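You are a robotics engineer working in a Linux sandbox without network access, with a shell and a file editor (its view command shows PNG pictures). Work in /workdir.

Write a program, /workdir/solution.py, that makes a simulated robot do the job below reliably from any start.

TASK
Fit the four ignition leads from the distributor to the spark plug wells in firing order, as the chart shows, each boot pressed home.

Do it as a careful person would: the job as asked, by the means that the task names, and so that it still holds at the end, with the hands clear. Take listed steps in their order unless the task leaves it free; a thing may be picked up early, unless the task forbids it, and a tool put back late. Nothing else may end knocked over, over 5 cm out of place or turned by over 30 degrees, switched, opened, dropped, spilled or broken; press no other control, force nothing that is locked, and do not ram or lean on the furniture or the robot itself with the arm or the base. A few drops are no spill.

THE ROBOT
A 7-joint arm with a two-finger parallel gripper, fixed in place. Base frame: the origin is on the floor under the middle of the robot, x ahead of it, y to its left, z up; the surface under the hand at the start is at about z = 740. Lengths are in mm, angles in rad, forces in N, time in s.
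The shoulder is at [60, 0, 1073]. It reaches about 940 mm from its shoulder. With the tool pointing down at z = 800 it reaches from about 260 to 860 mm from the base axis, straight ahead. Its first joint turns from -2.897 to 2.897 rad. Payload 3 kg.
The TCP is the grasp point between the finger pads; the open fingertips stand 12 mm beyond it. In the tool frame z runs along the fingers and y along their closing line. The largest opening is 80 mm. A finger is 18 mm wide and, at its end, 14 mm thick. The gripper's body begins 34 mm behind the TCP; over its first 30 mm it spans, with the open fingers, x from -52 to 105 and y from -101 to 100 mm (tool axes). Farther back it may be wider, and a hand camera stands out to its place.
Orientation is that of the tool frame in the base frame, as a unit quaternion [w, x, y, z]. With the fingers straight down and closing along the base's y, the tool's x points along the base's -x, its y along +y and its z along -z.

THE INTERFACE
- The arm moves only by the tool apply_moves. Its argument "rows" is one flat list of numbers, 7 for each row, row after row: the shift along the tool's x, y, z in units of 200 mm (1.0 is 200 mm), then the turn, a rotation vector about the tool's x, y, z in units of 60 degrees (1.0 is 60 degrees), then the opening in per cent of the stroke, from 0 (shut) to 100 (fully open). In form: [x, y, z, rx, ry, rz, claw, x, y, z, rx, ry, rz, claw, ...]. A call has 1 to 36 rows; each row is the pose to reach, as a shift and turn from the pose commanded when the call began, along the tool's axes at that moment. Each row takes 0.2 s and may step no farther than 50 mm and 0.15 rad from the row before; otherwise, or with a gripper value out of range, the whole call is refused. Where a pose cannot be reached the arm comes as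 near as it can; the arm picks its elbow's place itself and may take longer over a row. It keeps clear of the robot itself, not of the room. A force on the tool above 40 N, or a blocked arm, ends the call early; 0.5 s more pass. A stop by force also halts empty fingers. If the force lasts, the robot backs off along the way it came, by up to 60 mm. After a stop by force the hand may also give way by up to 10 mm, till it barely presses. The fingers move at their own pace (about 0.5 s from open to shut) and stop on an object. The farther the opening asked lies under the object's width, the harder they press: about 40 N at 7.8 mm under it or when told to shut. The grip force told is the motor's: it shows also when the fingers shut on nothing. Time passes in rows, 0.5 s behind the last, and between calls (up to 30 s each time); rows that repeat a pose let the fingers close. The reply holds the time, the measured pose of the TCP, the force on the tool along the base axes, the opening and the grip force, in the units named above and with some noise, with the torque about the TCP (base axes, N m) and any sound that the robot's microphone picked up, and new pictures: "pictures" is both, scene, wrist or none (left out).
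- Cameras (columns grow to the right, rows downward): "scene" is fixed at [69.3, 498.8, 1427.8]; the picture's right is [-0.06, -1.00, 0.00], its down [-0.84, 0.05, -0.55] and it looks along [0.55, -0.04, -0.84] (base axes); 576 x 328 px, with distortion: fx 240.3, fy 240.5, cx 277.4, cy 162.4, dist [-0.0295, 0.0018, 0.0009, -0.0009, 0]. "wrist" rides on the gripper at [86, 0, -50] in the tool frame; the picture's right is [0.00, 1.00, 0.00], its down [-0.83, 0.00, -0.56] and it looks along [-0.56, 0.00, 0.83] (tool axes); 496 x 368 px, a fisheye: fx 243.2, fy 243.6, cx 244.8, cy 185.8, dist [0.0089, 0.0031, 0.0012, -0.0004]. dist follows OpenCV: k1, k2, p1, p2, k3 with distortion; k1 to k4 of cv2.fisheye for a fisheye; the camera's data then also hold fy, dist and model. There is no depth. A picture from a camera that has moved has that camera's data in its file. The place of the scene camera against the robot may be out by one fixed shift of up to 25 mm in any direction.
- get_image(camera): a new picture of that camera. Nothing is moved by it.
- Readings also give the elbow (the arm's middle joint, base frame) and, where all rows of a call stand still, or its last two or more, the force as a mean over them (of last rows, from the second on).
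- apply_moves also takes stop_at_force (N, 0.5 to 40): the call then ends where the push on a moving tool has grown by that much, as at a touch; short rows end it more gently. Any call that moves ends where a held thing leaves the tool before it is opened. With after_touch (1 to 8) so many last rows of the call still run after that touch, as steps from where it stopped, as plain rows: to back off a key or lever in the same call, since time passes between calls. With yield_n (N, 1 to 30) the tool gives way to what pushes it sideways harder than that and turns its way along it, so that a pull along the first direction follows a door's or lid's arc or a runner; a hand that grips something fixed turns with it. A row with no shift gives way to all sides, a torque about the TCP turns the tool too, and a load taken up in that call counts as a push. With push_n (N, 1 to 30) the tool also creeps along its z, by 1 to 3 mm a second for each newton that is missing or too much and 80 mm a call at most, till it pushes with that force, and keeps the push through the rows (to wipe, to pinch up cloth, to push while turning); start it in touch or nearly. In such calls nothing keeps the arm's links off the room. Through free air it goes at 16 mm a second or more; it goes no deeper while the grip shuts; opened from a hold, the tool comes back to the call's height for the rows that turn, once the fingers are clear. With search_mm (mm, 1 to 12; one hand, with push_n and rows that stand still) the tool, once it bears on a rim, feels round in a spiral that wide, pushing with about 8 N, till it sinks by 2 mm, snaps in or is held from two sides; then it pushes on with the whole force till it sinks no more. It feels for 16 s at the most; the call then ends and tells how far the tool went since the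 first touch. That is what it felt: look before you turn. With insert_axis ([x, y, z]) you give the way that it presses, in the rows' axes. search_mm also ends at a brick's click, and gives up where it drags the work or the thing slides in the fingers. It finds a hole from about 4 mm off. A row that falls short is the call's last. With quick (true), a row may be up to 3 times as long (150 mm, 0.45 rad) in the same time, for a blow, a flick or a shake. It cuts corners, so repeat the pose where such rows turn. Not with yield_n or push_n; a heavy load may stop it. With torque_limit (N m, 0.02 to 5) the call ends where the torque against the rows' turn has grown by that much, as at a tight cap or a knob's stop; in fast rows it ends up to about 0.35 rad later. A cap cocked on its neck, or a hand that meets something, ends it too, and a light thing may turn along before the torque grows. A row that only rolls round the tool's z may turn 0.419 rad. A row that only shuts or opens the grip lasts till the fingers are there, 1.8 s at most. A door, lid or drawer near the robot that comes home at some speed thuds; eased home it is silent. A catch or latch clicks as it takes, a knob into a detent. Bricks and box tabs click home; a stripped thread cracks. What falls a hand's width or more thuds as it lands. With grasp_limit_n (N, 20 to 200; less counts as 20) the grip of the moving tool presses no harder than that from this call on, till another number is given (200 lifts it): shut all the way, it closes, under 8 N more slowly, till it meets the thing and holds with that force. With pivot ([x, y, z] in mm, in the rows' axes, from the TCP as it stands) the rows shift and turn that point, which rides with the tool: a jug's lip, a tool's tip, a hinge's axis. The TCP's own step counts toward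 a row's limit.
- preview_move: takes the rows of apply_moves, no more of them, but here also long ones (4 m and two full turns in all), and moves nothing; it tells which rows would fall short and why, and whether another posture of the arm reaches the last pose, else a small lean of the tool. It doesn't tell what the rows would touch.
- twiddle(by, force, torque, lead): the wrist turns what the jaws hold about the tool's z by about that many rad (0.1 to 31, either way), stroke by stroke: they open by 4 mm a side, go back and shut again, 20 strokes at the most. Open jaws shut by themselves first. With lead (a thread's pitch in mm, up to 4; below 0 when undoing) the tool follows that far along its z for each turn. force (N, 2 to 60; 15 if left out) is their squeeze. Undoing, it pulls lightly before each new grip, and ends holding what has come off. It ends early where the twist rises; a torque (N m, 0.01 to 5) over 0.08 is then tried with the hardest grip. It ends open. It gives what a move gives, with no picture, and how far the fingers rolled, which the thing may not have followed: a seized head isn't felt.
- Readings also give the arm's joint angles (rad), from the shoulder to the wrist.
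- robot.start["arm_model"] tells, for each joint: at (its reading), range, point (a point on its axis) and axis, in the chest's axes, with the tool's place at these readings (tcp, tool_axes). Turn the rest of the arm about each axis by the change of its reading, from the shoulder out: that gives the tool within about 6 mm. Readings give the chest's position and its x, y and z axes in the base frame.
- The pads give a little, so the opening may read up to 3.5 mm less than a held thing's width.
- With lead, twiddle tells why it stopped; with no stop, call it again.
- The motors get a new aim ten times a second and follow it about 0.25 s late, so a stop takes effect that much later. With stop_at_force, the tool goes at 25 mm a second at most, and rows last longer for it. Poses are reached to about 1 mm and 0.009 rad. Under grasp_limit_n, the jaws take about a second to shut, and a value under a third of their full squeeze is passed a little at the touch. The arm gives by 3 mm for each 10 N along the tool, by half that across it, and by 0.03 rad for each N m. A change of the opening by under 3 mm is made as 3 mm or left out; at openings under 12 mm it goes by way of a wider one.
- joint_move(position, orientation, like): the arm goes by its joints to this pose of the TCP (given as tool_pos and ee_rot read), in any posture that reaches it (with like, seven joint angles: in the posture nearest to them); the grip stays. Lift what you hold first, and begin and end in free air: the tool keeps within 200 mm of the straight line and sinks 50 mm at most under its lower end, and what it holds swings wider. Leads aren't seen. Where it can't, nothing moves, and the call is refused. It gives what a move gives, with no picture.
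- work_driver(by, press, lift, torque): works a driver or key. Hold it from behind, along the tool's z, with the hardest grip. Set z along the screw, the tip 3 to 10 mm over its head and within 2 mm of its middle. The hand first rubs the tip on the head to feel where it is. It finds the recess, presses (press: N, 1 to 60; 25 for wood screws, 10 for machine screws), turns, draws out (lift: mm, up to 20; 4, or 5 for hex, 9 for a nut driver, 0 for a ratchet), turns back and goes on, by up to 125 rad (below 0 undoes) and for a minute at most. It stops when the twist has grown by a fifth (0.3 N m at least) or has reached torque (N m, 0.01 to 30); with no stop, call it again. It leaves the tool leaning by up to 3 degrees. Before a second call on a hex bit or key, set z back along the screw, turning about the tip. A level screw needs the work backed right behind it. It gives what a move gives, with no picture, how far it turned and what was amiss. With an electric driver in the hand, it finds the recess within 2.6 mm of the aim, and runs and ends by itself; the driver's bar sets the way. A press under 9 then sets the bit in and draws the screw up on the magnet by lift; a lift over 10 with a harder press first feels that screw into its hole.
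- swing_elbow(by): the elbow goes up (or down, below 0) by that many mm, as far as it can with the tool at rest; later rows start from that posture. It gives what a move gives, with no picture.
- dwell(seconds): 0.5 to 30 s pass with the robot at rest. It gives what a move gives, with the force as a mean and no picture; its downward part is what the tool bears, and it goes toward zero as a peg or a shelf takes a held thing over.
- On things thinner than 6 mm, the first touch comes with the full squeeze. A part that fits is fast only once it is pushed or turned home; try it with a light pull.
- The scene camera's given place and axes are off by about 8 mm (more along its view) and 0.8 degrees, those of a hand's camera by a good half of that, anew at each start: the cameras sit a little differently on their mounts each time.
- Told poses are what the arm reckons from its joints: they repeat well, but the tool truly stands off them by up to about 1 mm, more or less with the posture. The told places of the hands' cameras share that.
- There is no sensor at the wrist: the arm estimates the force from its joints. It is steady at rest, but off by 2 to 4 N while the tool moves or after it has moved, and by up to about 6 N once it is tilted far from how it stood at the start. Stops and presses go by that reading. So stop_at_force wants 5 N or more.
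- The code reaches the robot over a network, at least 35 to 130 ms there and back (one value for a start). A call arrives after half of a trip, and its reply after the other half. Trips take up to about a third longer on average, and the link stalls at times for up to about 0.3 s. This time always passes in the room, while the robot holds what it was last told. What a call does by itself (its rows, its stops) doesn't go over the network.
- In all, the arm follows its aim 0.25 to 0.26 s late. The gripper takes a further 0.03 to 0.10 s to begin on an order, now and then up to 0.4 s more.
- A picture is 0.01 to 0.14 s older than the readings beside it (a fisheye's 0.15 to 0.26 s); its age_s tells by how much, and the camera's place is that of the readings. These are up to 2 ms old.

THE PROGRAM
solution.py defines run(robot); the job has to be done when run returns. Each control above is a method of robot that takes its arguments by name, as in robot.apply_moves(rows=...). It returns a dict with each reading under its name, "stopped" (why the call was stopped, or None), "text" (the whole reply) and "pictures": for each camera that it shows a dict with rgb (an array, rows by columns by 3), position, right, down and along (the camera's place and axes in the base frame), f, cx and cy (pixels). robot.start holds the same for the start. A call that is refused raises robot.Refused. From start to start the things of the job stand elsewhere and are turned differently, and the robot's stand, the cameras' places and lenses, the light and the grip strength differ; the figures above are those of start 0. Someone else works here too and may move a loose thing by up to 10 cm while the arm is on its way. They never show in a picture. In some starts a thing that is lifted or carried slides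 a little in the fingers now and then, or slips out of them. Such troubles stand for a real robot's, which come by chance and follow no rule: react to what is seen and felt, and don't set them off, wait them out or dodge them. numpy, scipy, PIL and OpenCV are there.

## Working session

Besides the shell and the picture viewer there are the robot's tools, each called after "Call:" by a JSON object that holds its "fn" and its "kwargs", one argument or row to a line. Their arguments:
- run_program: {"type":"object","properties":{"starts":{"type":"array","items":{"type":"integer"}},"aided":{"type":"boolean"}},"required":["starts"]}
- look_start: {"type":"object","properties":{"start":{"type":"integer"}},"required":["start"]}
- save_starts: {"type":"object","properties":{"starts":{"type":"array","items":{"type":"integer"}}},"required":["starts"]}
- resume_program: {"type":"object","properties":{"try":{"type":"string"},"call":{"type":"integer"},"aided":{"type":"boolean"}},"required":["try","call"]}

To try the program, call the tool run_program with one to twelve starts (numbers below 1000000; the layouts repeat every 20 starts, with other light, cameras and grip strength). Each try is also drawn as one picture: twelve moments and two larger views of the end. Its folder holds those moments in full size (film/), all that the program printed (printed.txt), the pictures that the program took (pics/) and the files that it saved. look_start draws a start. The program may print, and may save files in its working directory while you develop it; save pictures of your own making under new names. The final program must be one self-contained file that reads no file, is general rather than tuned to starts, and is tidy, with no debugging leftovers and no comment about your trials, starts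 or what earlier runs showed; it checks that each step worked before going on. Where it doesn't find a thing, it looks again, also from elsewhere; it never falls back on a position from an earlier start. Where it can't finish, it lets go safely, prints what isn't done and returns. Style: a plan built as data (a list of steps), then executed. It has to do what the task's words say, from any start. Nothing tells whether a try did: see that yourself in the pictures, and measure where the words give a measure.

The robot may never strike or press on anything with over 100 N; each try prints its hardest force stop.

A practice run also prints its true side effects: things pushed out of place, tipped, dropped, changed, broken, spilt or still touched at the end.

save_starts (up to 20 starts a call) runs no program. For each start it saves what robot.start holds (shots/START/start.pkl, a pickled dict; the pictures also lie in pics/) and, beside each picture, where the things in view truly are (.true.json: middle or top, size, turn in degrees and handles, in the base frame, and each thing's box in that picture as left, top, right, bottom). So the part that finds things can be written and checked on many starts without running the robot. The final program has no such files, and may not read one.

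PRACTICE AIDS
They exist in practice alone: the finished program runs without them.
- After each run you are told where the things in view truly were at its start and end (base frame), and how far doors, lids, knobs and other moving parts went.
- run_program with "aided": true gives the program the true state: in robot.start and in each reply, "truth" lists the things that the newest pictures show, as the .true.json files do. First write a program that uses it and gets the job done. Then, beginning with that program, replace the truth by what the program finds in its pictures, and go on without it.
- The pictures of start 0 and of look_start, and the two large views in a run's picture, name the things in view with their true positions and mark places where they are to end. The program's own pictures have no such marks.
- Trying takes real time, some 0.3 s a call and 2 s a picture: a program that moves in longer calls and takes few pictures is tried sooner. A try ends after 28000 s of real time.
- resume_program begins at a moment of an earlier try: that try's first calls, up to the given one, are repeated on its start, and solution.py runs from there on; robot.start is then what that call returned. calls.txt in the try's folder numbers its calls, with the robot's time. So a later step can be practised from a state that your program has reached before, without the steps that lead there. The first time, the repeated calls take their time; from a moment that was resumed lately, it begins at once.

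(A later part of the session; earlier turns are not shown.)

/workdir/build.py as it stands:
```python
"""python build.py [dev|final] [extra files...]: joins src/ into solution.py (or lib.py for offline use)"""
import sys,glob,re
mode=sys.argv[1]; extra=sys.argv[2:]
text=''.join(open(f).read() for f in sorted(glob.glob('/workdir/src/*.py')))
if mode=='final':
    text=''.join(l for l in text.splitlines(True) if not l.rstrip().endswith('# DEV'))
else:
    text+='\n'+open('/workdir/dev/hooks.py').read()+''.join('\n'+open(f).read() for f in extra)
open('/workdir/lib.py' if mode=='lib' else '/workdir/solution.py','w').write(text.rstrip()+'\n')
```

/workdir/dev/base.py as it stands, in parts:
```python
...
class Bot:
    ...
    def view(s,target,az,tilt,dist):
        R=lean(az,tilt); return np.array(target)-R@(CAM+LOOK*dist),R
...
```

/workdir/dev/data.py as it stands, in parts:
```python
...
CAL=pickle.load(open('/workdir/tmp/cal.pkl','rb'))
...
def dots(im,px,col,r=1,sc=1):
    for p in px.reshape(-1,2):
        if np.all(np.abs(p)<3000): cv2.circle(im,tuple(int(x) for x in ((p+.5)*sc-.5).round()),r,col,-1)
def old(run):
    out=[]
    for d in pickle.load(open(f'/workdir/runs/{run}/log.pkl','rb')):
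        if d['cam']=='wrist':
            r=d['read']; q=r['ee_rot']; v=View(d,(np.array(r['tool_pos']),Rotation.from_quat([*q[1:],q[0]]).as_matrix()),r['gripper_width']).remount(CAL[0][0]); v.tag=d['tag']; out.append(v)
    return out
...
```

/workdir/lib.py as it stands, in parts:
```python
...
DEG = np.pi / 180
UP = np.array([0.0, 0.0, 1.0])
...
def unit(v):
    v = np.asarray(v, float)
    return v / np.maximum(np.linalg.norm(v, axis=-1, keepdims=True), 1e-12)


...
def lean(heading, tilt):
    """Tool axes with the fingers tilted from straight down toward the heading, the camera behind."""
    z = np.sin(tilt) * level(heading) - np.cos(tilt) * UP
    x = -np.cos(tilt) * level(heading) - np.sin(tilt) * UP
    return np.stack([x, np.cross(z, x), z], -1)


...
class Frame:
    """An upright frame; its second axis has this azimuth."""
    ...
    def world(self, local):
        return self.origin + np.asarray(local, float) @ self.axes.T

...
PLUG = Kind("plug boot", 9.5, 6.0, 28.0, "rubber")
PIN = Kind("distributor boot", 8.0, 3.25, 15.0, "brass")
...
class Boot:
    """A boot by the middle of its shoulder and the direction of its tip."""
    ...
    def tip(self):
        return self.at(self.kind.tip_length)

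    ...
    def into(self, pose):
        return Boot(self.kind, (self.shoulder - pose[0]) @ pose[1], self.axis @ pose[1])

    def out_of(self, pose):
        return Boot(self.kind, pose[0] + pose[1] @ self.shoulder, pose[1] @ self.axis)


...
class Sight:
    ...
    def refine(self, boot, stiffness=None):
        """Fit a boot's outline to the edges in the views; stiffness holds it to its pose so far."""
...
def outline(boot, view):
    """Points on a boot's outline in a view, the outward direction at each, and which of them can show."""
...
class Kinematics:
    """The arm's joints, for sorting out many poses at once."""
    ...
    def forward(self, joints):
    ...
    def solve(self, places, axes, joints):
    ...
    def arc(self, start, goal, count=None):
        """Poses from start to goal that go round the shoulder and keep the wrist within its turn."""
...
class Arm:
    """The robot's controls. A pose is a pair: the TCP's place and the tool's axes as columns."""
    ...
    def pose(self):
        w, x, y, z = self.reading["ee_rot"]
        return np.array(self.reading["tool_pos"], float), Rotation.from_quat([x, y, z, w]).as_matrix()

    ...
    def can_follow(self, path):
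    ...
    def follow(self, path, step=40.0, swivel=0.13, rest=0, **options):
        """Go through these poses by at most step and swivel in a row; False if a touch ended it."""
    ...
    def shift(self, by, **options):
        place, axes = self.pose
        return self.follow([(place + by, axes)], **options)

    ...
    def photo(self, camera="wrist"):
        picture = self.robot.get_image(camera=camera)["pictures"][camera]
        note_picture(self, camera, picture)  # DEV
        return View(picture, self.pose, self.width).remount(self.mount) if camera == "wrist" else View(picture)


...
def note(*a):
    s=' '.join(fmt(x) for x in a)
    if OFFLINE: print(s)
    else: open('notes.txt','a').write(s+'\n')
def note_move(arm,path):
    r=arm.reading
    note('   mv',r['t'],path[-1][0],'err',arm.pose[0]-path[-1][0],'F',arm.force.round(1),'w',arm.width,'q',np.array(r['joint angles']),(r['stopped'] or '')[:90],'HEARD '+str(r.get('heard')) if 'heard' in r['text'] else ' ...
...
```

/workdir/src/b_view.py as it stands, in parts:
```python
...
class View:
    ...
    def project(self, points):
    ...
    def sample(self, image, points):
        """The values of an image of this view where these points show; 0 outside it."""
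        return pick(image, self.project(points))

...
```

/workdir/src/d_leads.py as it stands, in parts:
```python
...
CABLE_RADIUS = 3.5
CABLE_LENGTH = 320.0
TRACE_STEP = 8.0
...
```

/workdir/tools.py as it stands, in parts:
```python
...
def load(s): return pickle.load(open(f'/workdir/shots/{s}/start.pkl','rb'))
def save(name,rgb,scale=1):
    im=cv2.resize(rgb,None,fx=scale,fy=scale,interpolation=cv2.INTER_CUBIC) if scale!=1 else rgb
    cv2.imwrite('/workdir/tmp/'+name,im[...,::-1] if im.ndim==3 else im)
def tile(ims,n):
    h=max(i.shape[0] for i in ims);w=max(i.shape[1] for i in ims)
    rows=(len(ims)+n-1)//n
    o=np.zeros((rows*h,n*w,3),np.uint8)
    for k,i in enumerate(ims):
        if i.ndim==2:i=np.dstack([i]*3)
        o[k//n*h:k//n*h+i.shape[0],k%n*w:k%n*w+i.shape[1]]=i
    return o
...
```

View /workdir/tmp/a.png

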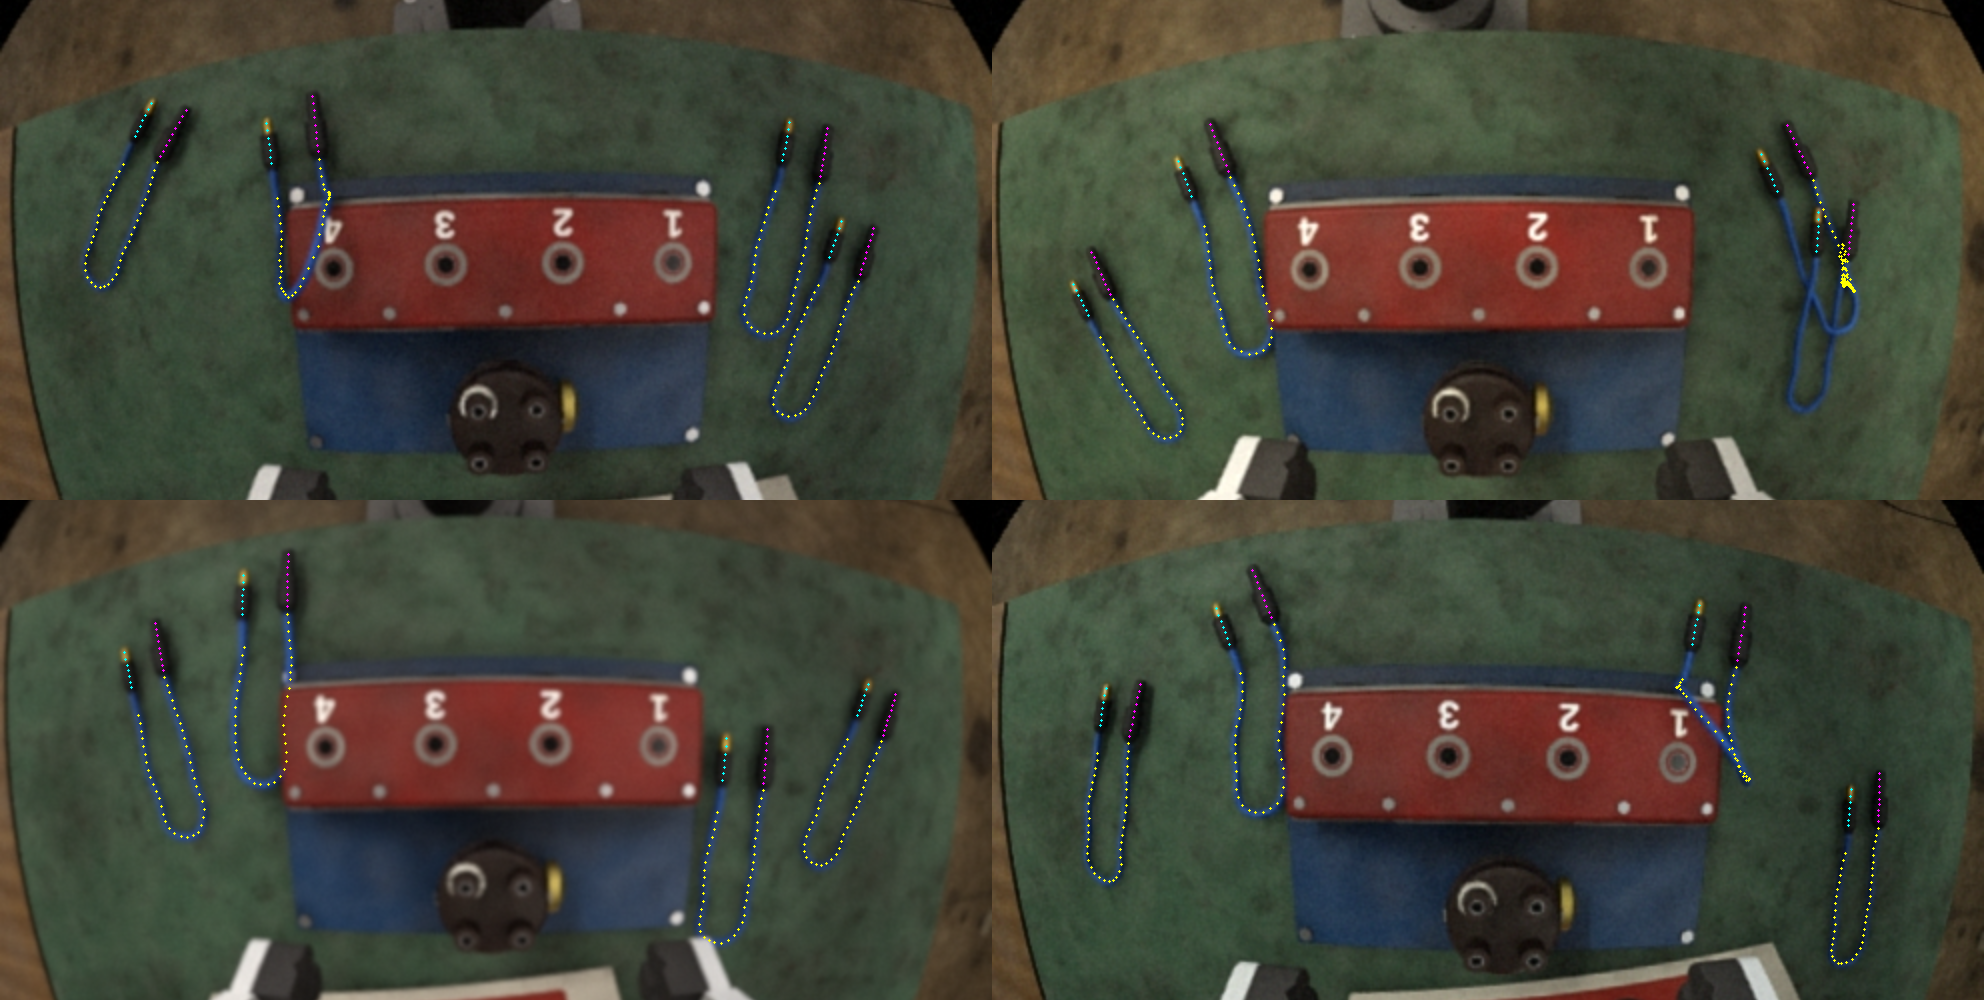

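```bash
cd /workdir && sed -i 's/^CABLE_LENGTH = 320.0/CABLE_LENGTH = 344.0/' src/d_leads.py && python build.py lib && cat > dev/t9.py <<'EOF'
from data import *
K=Kinematics(load(0)); rng=np.random.default_rng(0)
def best(r,z,h,t,n=60):
    q=rng.uniform(K.low,K.high,(n,7)); q[:,2]=rng.uniform(-1.8,1.8,n); q[:,0]=-q[:,2]; q[:,1]=rng.uniform(-.5,1,n); q[:,3]=2; q[:,5]=rng.uniform(-.5,1.5,n)
    q,e=K.solve(np.tile([60+r,0,z],(n,1)),np.tile(lean(h*DEG,t*DEG),(n,1,1)),q)
    m=np.minimum(np.minimum(q-K.low,K.high-q).min(1),np.abs(q[:,5])); m[e>.004]=-1
    m[K.forward(q)[2][:,3,2]<1130]=-1
    return m.max(),q[m.argmax()]
if __name__=='__main__':
  for t in(40,50):
    for r in(400,450,500,550,620): print(t,r,*best(r,830,0,t,200))
  hs=np.arange(-180,180,15)
  for z,t in((855,40),(855,25),(855,-40),(757,-50),(757,-40)):
    print('z',z,'tilt',t,'heading -180..165')
    for r in range(560,801,40): print(r,' '.join('.' if b<0 else str(min(9,int(b*10))) for b in [best(r,z,h,t,24)[0] for h in hs]))
EOF
python dev/t9.py
```

```text
40 400 0.2768777046811848 [-1.45 -0.85  1.87  2.76  2.58  0.63 -1.77]
40 450 0.3872446534840992 [ 1.64  1.08 -1.25  2.65  2.48  0.74 -1.52]
40 500 0.45525601741972466 [-1.52  1.13  1.23  2.51 -2.41  0.74  1.47]
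40 550 0.524397311850052 [-1.36  1.07  1.17  2.34 -2.34  0.65  1.49]
40 620 0.6079886976887969 [-1.19  1.12  1.12  2.11 -2.23  0.61  1.39]
50 400 0.001244630454958262 [-1.89  1.27  1.16  2.83 -2.86  0.84  1.52]
50 450 0.08043542471211396 [-1.74  1.29  1.19  2.7  -2.78  0.84  1.52]
50 500 0.14650475206062152 [-1.6   1.29  1.21  2.55 -2.72  0.81  1.54]
50 550 0.20594257319752618 [ 1.45  1.24 -1.2   2.39  2.66  0.75 -1.58]
50 620 0.2935148227878037 [-1.28  1.27  1.18  2.16 -2.57  0.69  1.52]
z 855 tilt 40 heading -180..165
560 7 6 5 4 2 4 5 5 3 1 2 5 6 6 7 7 8 9 9 9 9 9 8 8
600 7 6 4 3 2 4 5 5 3 0 3 4 6 5 7 8 9 9 9 9 9 9 8 7
640 5 5 3 2 1 4 5 5 4 3 3 4 5 7 8 6 9 9 9 9 9 8 7 6
680 . . . . . 3 5 5 4 3 3 4 5 6 7 8 9 9 9 8 7 . . .
720 . . . . . 1 4 6 5 3 4 5 5 6 7 8 8 9 7 7 . . . .
760 . . . . . . 3 5 5 3 4 6 4 6 6 7 8 8 6 . . . . .
800 . . . . . . . 1 6 4 4 2 4 5 6 7 7 6 . . . . . .
z 855 tilt 25 heading -180..165
560 8 7 6 4 4 6 7 6 6 3 3 4 6 7 7 7 8 9 9 9 9 9 9 9
600 8 7 5 4 3 5 7 6 6 5 4 6 6 7 8 6 8 9 9 9 9 9 9 8
640 7 6 5 3 3 5 6 6 6 5 5 7 6 6 7 8 8 9 9 9 9 9 9 8
680 6 5 4 2 0 4 6 6 5 5 4 6 6 6 8 8 8 9 9 9 9 8 7 7
720 . . . 0 1 3 6 7 6 6 6 6 5 6 7 8 8 8 9 8 7 6 . .
760 . . . . . 2 4 5 6 5 5 6 6 6 7 7 7 8 7 6 . . . .
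800 . . . . . . . 5 7 7 7 6 6 6 7 6 7 6 . . . . . .
z 855 tilt -40 heading -180..165
560 2 6 7 7 8 9 9 9 9 9 9 9 9 9 9 9 9 9 9 9 8 7 7 6
600 4 5 6 7 9 9 9 9 9 9 8 8 8 8 8 9 9 9 9 9 9 8 8 2
640 6 4 4 9 9 9 9 9 8 8 7 6 6 6 7 8 9 9 9 9 9 5 7 6
680 5 5 6 8 9 9 9 8 7 6 . . . . . 6 7 8 9 9 9 9 7 6
720 2 3 5 8 9 9 8 7 . . . . . . . . . 7 8 9 9 8 7 6
760 5 4 5 7 8 7 6 . . . . . . . . . . . 6 8 8 8 7 5
800 2 2 4 6 7 6 . . . . . . . . . . . . . 6 7 7 7 5
z 757 tilt -50 heading -180..165
560 0 2 5 7 9 9 9 9 8 7 7 6 6 6 7 7 8 9 9 9 9 7 5 2
600 0 2 6 8 9 9 8 8 7 6 . . . . . 6 7 8 9 9 9 8 5 2
640 1 3 6 8 8 8 8 7 6 . . . . . . . 6 7 8 8 9 8 6 3
680 1 3 5 8 8 7 7 . . . . . . . . . . 5 7 7 8 6 5 3
720 2 4 6 7 7 6 . . . . . . . . . . . . . 6 7 7 6 4
760 2 3 6 5 6 . . . . . . . . . . . . . . . 6 6 6 2
800 . 1 3 4 . . . . . . . . . . . . . . . . . 5 4 .
z 757 tilt -40 heading -180..165
560 3 4 6 8 9 9 9 9 9 8 8 8 7 7 8 8 9 9 9 8 8 8 6 3
600 4 5 5 8 9 8 8 8 8 7 7 6 6 6 7 7 8 9 9 9 8 8 7 5
640 5 5 6 8 8 8 8 8 7 6 . . . . . 6 7 8 8 8 8 7 5 5
680 2 5 7 7 8 8 7 6 . . . . . . . . . 6 7 8 8 6 7 3
720 3 2 6 7 6 7 6 . . . . . . . . . . . 6 7 6 7 6 5
760 2 2 6 6 6 6 . . . . . . . . . . . . . 6 6 5 2 4
800 1 2 4 5 . . . . . . . . . . . . . . . . . 5 4 1
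```

```bash
cd /workdir && cat > dev/e8.py <<'EOF'
def run(robot):
    arm=Arm(robot); K=arm.kinematics
    f=Frame(np.array([350,364,810.]),45*DEG)
    def jm(p,R,like):
        q,e=K.solve(p[None],R[None],np.array([like])); note('want',q[0],e)
        try:
            arm.reading=robot.joint_move(position=p.tolist(),orientation=np.roll(Rotation.from_matrix(R).as_quat(),1).tolist(),like=q[0].tolist()); note_move(arm,[(p,R)]); note(arm.reading['elbow'])
        except robot.Refused as e: note('refused',e)
    R=lean(45*DEG,40*DEG); p=f.world([41,0,110])
    for like in([1.64+.8,1.08,-1.25,2.65,2.48,.74,-1.52],[-1.52+.8,1.13,1.23,2.51,-2.41,.74,1.47],[.8,0,0,2.8,0,-.2,0]):
        jm(p,R,like)
        for d in([0,0,-40],[0,0,-20],[0,0,-20],[1.5,0,0],[0,1.5,0],[0,0,80]):
            if arm.can_follow([(arm.pose[0]+d,R)]): arm.shift(np.array(d,float),step=10,rest=1); note(arm.reading['elbow'])
        arm.photo('scene')
        for h,t in((90,10),(-90,10),(0,40)):
            path=K.arc(arm.pose,(p+UP*30,lean((45+h)*DEG,t*DEG)))
            if arm.can_follow(path): arm.follow(path); note(arm.reading['elbow'])
EOF
python build.py dev dev/e8.py
```

```text
(no output)
```

Call:
{"fn": "run_program", "kwargs": {
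  "starts": [0],
  "aided": true
}}

```text
start 0: the program ran to its end; ended at 79 s after 58 calls; force stops 0; side effects: none; picture: runs/009_start0/film.png
truly, at the start (base frame, mm): ignition lead middle [193.0, 645.0, 744.0]; spark plug boot middle [80.0, 620.0, 749.0], turned -66.0 degrees; distributor boot middle [105.0, 581.0, 748.0], turned -67.0 degrees; ignition lead middle [165.0, 548.0, 744.0]; spark plug boot middle [55.0, 512.0, 749.0], turned -60.0 degrees; distributor boot middle [83.0, 475.0, 748.0], turned -60.0 degrees; ignition lead middle [439.0, 231.0, 789.0]; spark plug boot middle [376.0, 167.0, 750.0], turned -38.0 degrees; distributor boot middle [416.0, 143.0, 748.0], turned -38.0 degrees; ignition lead middle [591.0, 43.0, 744.0]; spark plug boot middle [476.0, 47.0, 749.0], turned -81.0 degrees; distributor boot middle [490.0, 3.0, 748.0], turned -81.0 degrees
truly, at the end (base frame, mm): ignition lead middle [193.0, 645.0, 744.0]; spark plug boot middle [80.0, 620.0, 749.0], turned -66.0 degrees; distributor boot middle [105.0, 581.0, 748.0], turned -67.0 degrees; ignition lead middle [165.0, 548.0, 744.0]; spark plug boot middle [55.0, 512.0, 749.0], turned -60.0 degrees; distributor boot middle [83.0, 475.0, 748.0], turned -60.0 degrees; ignition lead middle [439.0, 231.0, 789.0]; spark plug boot middle [376.0, 167.0, 750.0], turned -38.0 degrees; firing order chart middle [516.0, 662.0, 873.0], turned -43.0 degrees
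```

```bash
cd /workdir && cat runs/009_start0/notes.txt | cut -c1-220 | sed -e ':a;N;$!ba;s/\n\[/ el[/g' | sed 's/w 80.00//'
```

```text
want [ 2.58  0.76 -1.52  2.64  2.15  0.49 -1.5 ] [0.]
refused it found no way there; nothing moved
   mv 1.90 [ 397.7  101.4 1078.2] err [-0.1  0.3  0.4] F [-0.1 -1.4  0.1]  q [ 0.26 -0.62  0.03  2.64  0.02  1.12  0.27]   el[-53.9, -27.0, 1378.1]
   mv 3.20 [ 397.6  101.7 1058.6] err [-0.1 -0.2 -0.8] F [-0.6 -1.2  0.5]  q [ 0.26 -0.6   0.03  2.68  0.02  1.06  0.27]   el[-47.9, -26.0, 1380.0]
   mv 4.60 [ 397.5  101.5 1037.8] err [-0.1  0.2  0.8] F [-0.1  0.7  0.2]  q [ 0.26 -0.58  0.04  2.72  0.02  1.    0.27]   el[-41.0, -23.0, 1382.9]
   mv 5.80 [ 398.9  101.7 1038.6] err [ 0.2 -0.1  0.1] F [0.2 0.1 0.4]  q [ 0.26 -0.57  0.04  2.71  0.02  1.    0.27]   el[-39.1, -22.9, 1383.1]
   mv 7.00 [ 399.1  103.1 1038.7] err [ 0.  -0.4  0. ] F [-0.5 -0.2  0.5]  q [ 0.26 -0.57  0.04  2.71  0.02  1.    0.27]   el[-39.1, -22.9, 1383.1]
   mv 9.60 [ 399.1  102.7 1118.7] err [0.  0.2 0. ] F [-0.5 -0.5 -0.7]  q [ 0.25 -0.64  0.04  2.55  0.02  1.23  0.27]   el[-60.0, -27.8, 1374.9]
   pic 0 scene 
   mv 14.60 [379. 335. 950.] err [-0.69  0.39 -0.5 ] F [-0.1 -0.1  0.5]  q [ 0.88 -0.06 -0.11  2.49  0.26  0.73 -1.78]   el[107.0, 42.0, 1393.0]
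   mv 21.00 [379. 335. 950.] err [ 0.51 -0.21  0.2 ] F [ 0.  -1.2  0.5]  q [ 0.56 -0.06  0.29  2.48 -0.23  0.74  1.81]   el[98.0, 52.1, 1393.1]
   mv 26.30 [379. 335. 950.] err [ 0.41 -0.31 -0.4 ] F [ 0.2 -1.1 -0.5]  q [-0.67 -0.22  1.32  2.84 -0.62 -0.43  0.61]   el[71.9, 93.1, 1386.0]
want [-0.99  1.04  1.54  2.69 -2.14  0.75  1.36] [0.]
   mv 29.20 [379. 335. 920.] err [-0.09  0.19  0.6 ] F [-0.8 -0.8  0.9]  q [-0.98  1.04  1.54  2.69 -2.14  0.75  1.36]   el[280.0, -182.9, 1230.1]
   mv 30.90 [378.9 335.2 880.6] err [ 0.4 -0.4 -0.4] F [-0.4  1.3 -0.7]  q [-0.91  1.08  1.4   2.67 -2.29  0.76  1.42]   el[298.9, -175.1, 1209.9]
   mv 32.50 [379.3 334.8 860.2] err [ 0.   0.  -0.5] F [-1.4 -0.4  0. ]  q [-0.87  1.1   1.34  2.65 -2.36  0.77  1.45]   el[309.0, -171.0, 1197.9]
   mv 33.90 [379.3 334.8 839.7] err [-0.1  0.1  0.6] F [-0.3 -0.9  0.7]  q [-0.84  1.13  1.28  2.63 -2.42  0.78  1.48]   el[316.9, -167.0, 1186.0]
   mv 35.10 [380.7 334.9 840.3] err [-0.1 -0.2 -0.1] F [-0.2  0.7  1.1]  q [-0.84  1.13  1.28  2.63 -2.42  0.78  1.47]   el[316.9, -167.0, 1186.0]
   mv 36.20 [380.6 336.2 840.2] err [0.4 0.3 0. ] F [ 0.2 -0.4  0.9]  q [-0.83  1.13  1.28  2.63 -2.42  0.78  1.47]   el[318.0, -166.0, 1184.9]
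   mv 38.80 [381.  336.5 920.2] err [-0.7 -0.2 -0.2] F [ 0.  -0.4 -0.6]  q [-0.98  1.04  1.53  2.68 -2.14  0.74  1.36]   el[281.1, -181.0, 1230.9]
   pic 1 scene 
   mv 42.90 [379. 335. 950.] err [0.21 0.49 0.4 ] F [-0.5  0.8 -0.4]  q [-0.84  1.1   1.66  2.41 -1.05  1.17 -0.86]   el[307.0, -152.1, 1223.0]
   mv 49.20 [379. 335. 950.] err [ 0.21 -0.41 -0.7 ] F [-0.5 -0.3 -0.6]  q [-0.99  0.2   1.84  2.47 -0.51  0.81  2.02]   el[149.2, 10.1, 1387.2]
   mv 53.20 [379. 335. 950.] err [-0.69 -0.11 -0.3 ] F [-0.5 -0.3 -0.2]  q [-1.1   0.41  1.71  2.61 -2.1   0.23  1.72]   el[184.9, -66.0, 1367.0]
want [ 0.81  0.07  0.02  2.87  0.07 -0.5  -0.02] [0.]
   mv 57.20 [379. 335. 920.] err [ 0.01 -0.11  0.5 ] F [-0.4 -0.4 -0.7]  q [ 0.62  0.07  0.23  2.87  0.1  -0.5  -0.06]   el[133.7, 75.1, 1382.0]
preview would fall short: row 1 (row 1: joint 6 at its end (1 is at the shoulder); short by 12.0 mm and 0.017 rad; another posture of the arm reaches the last pose)
   mv 58.60 [379.  334.9 900.5] err [-0.1  0.1 -0.9] F [-0.1 -1.1  0.5]  q [ 0.63  0.16  0.22  2.85  0.12 -0.57 -0.08]   el[155.2, 90.9, 1371.9]
preview would fall short: row 1 (row 1: joint 6 at its end (1 is at the shoulder); short by 12.0 mm and 0.017 rad; another posture of the arm reaches the last pose)
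   mv 59.90 [380.4 335.  899.6] err [ 0.3 -0.3  0.2] F [-1.  -0.7  0. ]  q [ 0.62  0.16  0.22  2.85  0.11 -0.57 -0.08]   el[155.9, 91.0, 1372.0]
   mv 61.10 [380.7 336.2 899.8] err [0.1 0.3 0.2] F [-1.  -1.4  0.7]  q [ 0.62  0.17  0.22  2.85  0.12 -0.57 -0.08]   el[156.0, 90.8, 1370.9]
   mv 63.90 [380.8 336.5 980. ] err [-0.5 -0.5 -0.2] F [ 0.4 -1.  -0.6]  q [ 0.64 -0.16  0.17  2.88 -0.04 -0.28  0.07]   el[75.0, 27.9, 1398.0]
   pic 2 scene 
   mv 68.10 [379. 335. 950.] err [0.41 0.39 0.2 ] F [0.  0.3 0. ]  q [ 2.25 -0.7  -1.5   2.45 -0.7   0.89 -1.09]   el[250.1, -102.0, 1318.0]
   mv 74.50 [379. 335. 950.] err [-0.09  0.09 -0.3 ] F [-0.9 -1.  -1. ]  q [ 1.68 -0.09 -0.83  2.48 -0.35  0.76  1.9 ]   el[116.9, 35.1, 1393.1]
   mv 78.70 [379. 335. 950.] err [-0.09 -0.31  0.3 ] F [ 0.3 -0.6 -0.1]  q [ 1.97 -0.18 -1.33  2.53 -2.3   0.06  2.06]   el[148.9, -3.9, 1387.0]
```

```bash
cd /workdir && cat > dev/t10.py <<'EOF'
from data import *
f=Frame(CAL[0][1],CAL[0][2]); ims=[]
class Near(Sight):
    def trust(s,view,points): return view.sample(view.seen,points)
for run,kind,back,z in(('005_start0',PLUG,18,7),('004_start0',PIN,17,9),('007_start0',PLUG,18,7)):
  for v in old(run):
    if v.opening>20: continue
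    d=np.array([np.sin(40*DEG),0,np.cos(40*DEG)]); n=np.array([d[2],0,-d[0]])
    for pert in(0,1):
        held=Boot(kind,back*d-z*n+pert*n*2,unit(d+pert*n*.08)); R=v.tool[1]
        W=np.diag([.1,.3,.1])@R.T; St=np.kron(np.eye(2),W)
        b=Near([v],f).refine(held.out_of(v.tool),St); h=b.into(v.tool)
        t0=(back+kind.tip_length)*d-z*n
        print(run[:3],v.tag.ljust(5),'tip along/side/depth',np.array([(h.tip-t0)@d,h.tip[1],(h.tip-t0)@n]),'tilt',np.array([h.axis@n,h.axis[1]])/DEG,end=' | ' if not pert else '\n')
    im=cv2.resize(np.clip(v.picture['rgb']*1.6,0,255).astype(np.uint8),None,fx=3,fy=3); dots(im,v.project(outline(b,v)[0]),(0,255,0),2,3); ims.append(im[540:1080,630:880])
save('a.png',tile(ims,8))
EOF
python dev/t10.py
```

```text
005 low   tip along/side/depth [-0.55 -2.15  0.73] tilt [ 2.23 -2.15] | 005 low   tip along/side/depth [-0.56 -2.17  1.08] tilt [ 2.75 -2.13]
005 over  tip along/side/depth [-5.13  0.98 21.76] tilt [23.09  0.59] | 005 over  tip along/side/depth [-5.08  0.96 21.28] tilt [22.88  0.57]
005 in    tip along/side/depth [-4.11 -0.1  -0.  ] tilt [ 9.91 -0.39] | 005 in    tip along/side/depth [-4.37 -0.1   3.98] tilt [13.14 -0.39]
005 low   tip along/side/depth [-1.26 -2.38  2.09] tilt [ 3.03 -2.41] | 005 low   tip along/side/depth [-1.37 -2.43  2.65] tilt [ 4.13 -2.59]
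005 over  tip along/side/depth [-1.49 -2.66  3.8 ] tilt [ 5.56 -2.61] | 005 over  tip along/side/depth [-1.35 -2.6   3.36] tilt [ 5.1  -2.48]
005 in    tip along/side/depth [-1.08 -2.56  2.72] tilt [ 3.62 -2.5 ] | 005 in    tip along/side/depth [-1.08 -2.53  2.64] tilt [ 3.47 -2.41]
005 low   tip along/side/depth [-2.65 -0.06  8.98] tilt [10.5  -0.45] | 005 low   tip along/side/depth [-2.61  0.04  8.9 ] tilt [10.46 -0.35]
005 over  tip along/side/depth [-0.46  0.42  0.1 ] tilt [-1.8  -0.24] | 005 over  tip along/side/depth [-0.33  0.4  -0.25] tilt [-2.53 -0.24]
005 in    tip along/side/depth [ 0.01  0.53 -2.76] tilt [-10.35  -0.18] | 005 in    tip along/side/depth [-1.21  0.68 -5.31] tilt [-8.07 -0.05]
004 grip  tip along/side/depth [-0.41  0.79  0.11] tilt [0.88 0.61] | 004 grip  tip along/side/depth [-0.39  0.75  0.22] tilt [0.81 0.63]
004 lift  tip along/side/depth [-0.73  0.76  0.76] tilt [1.11 0.86] | 004 lift  tip along/side/depth [-0.68  0.73  1.78] tilt [2.45 0.7 ]
004 over  tip along/side/depth [-0.06 -0.52  3.9 ] tilt [ 4.54 -1.16] | 004 over  tip along/side/depth [ 0.   -0.55  5.74] tilt [ 6.47 -1.31]
004 in    tip along/side/depth [-0.54 -0.3  -0.22] tilt [ 0.14 -0.78] | 004 in    tip along/side/depth [-0.33 -0.37  1.93] tilt [ 2.61 -0.98]
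004 in2   tip along/side/depth [-1.95 -0.66  0.34] tilt [ 6.17 -1.41] | 004 in2   tip along/side/depth [-2.14 -0.8   2.73] tilt [ 8.79 -1.53]
007 h     tip along/side/depth [0.9  0.36 2.78] tilt [-1.72  0.5 ] | 007 h     tip along/side/depth [-4.87  0.5  25.9 ] tilt [23.93  0.21]
007 h     tip along/side/depth [-2.74  0.14  2.82] tilt [10.06 -0.09] | 007 h     tip along/side/depth [-3.43  0.11  4.34] tilt [12.46 -0.08]
```

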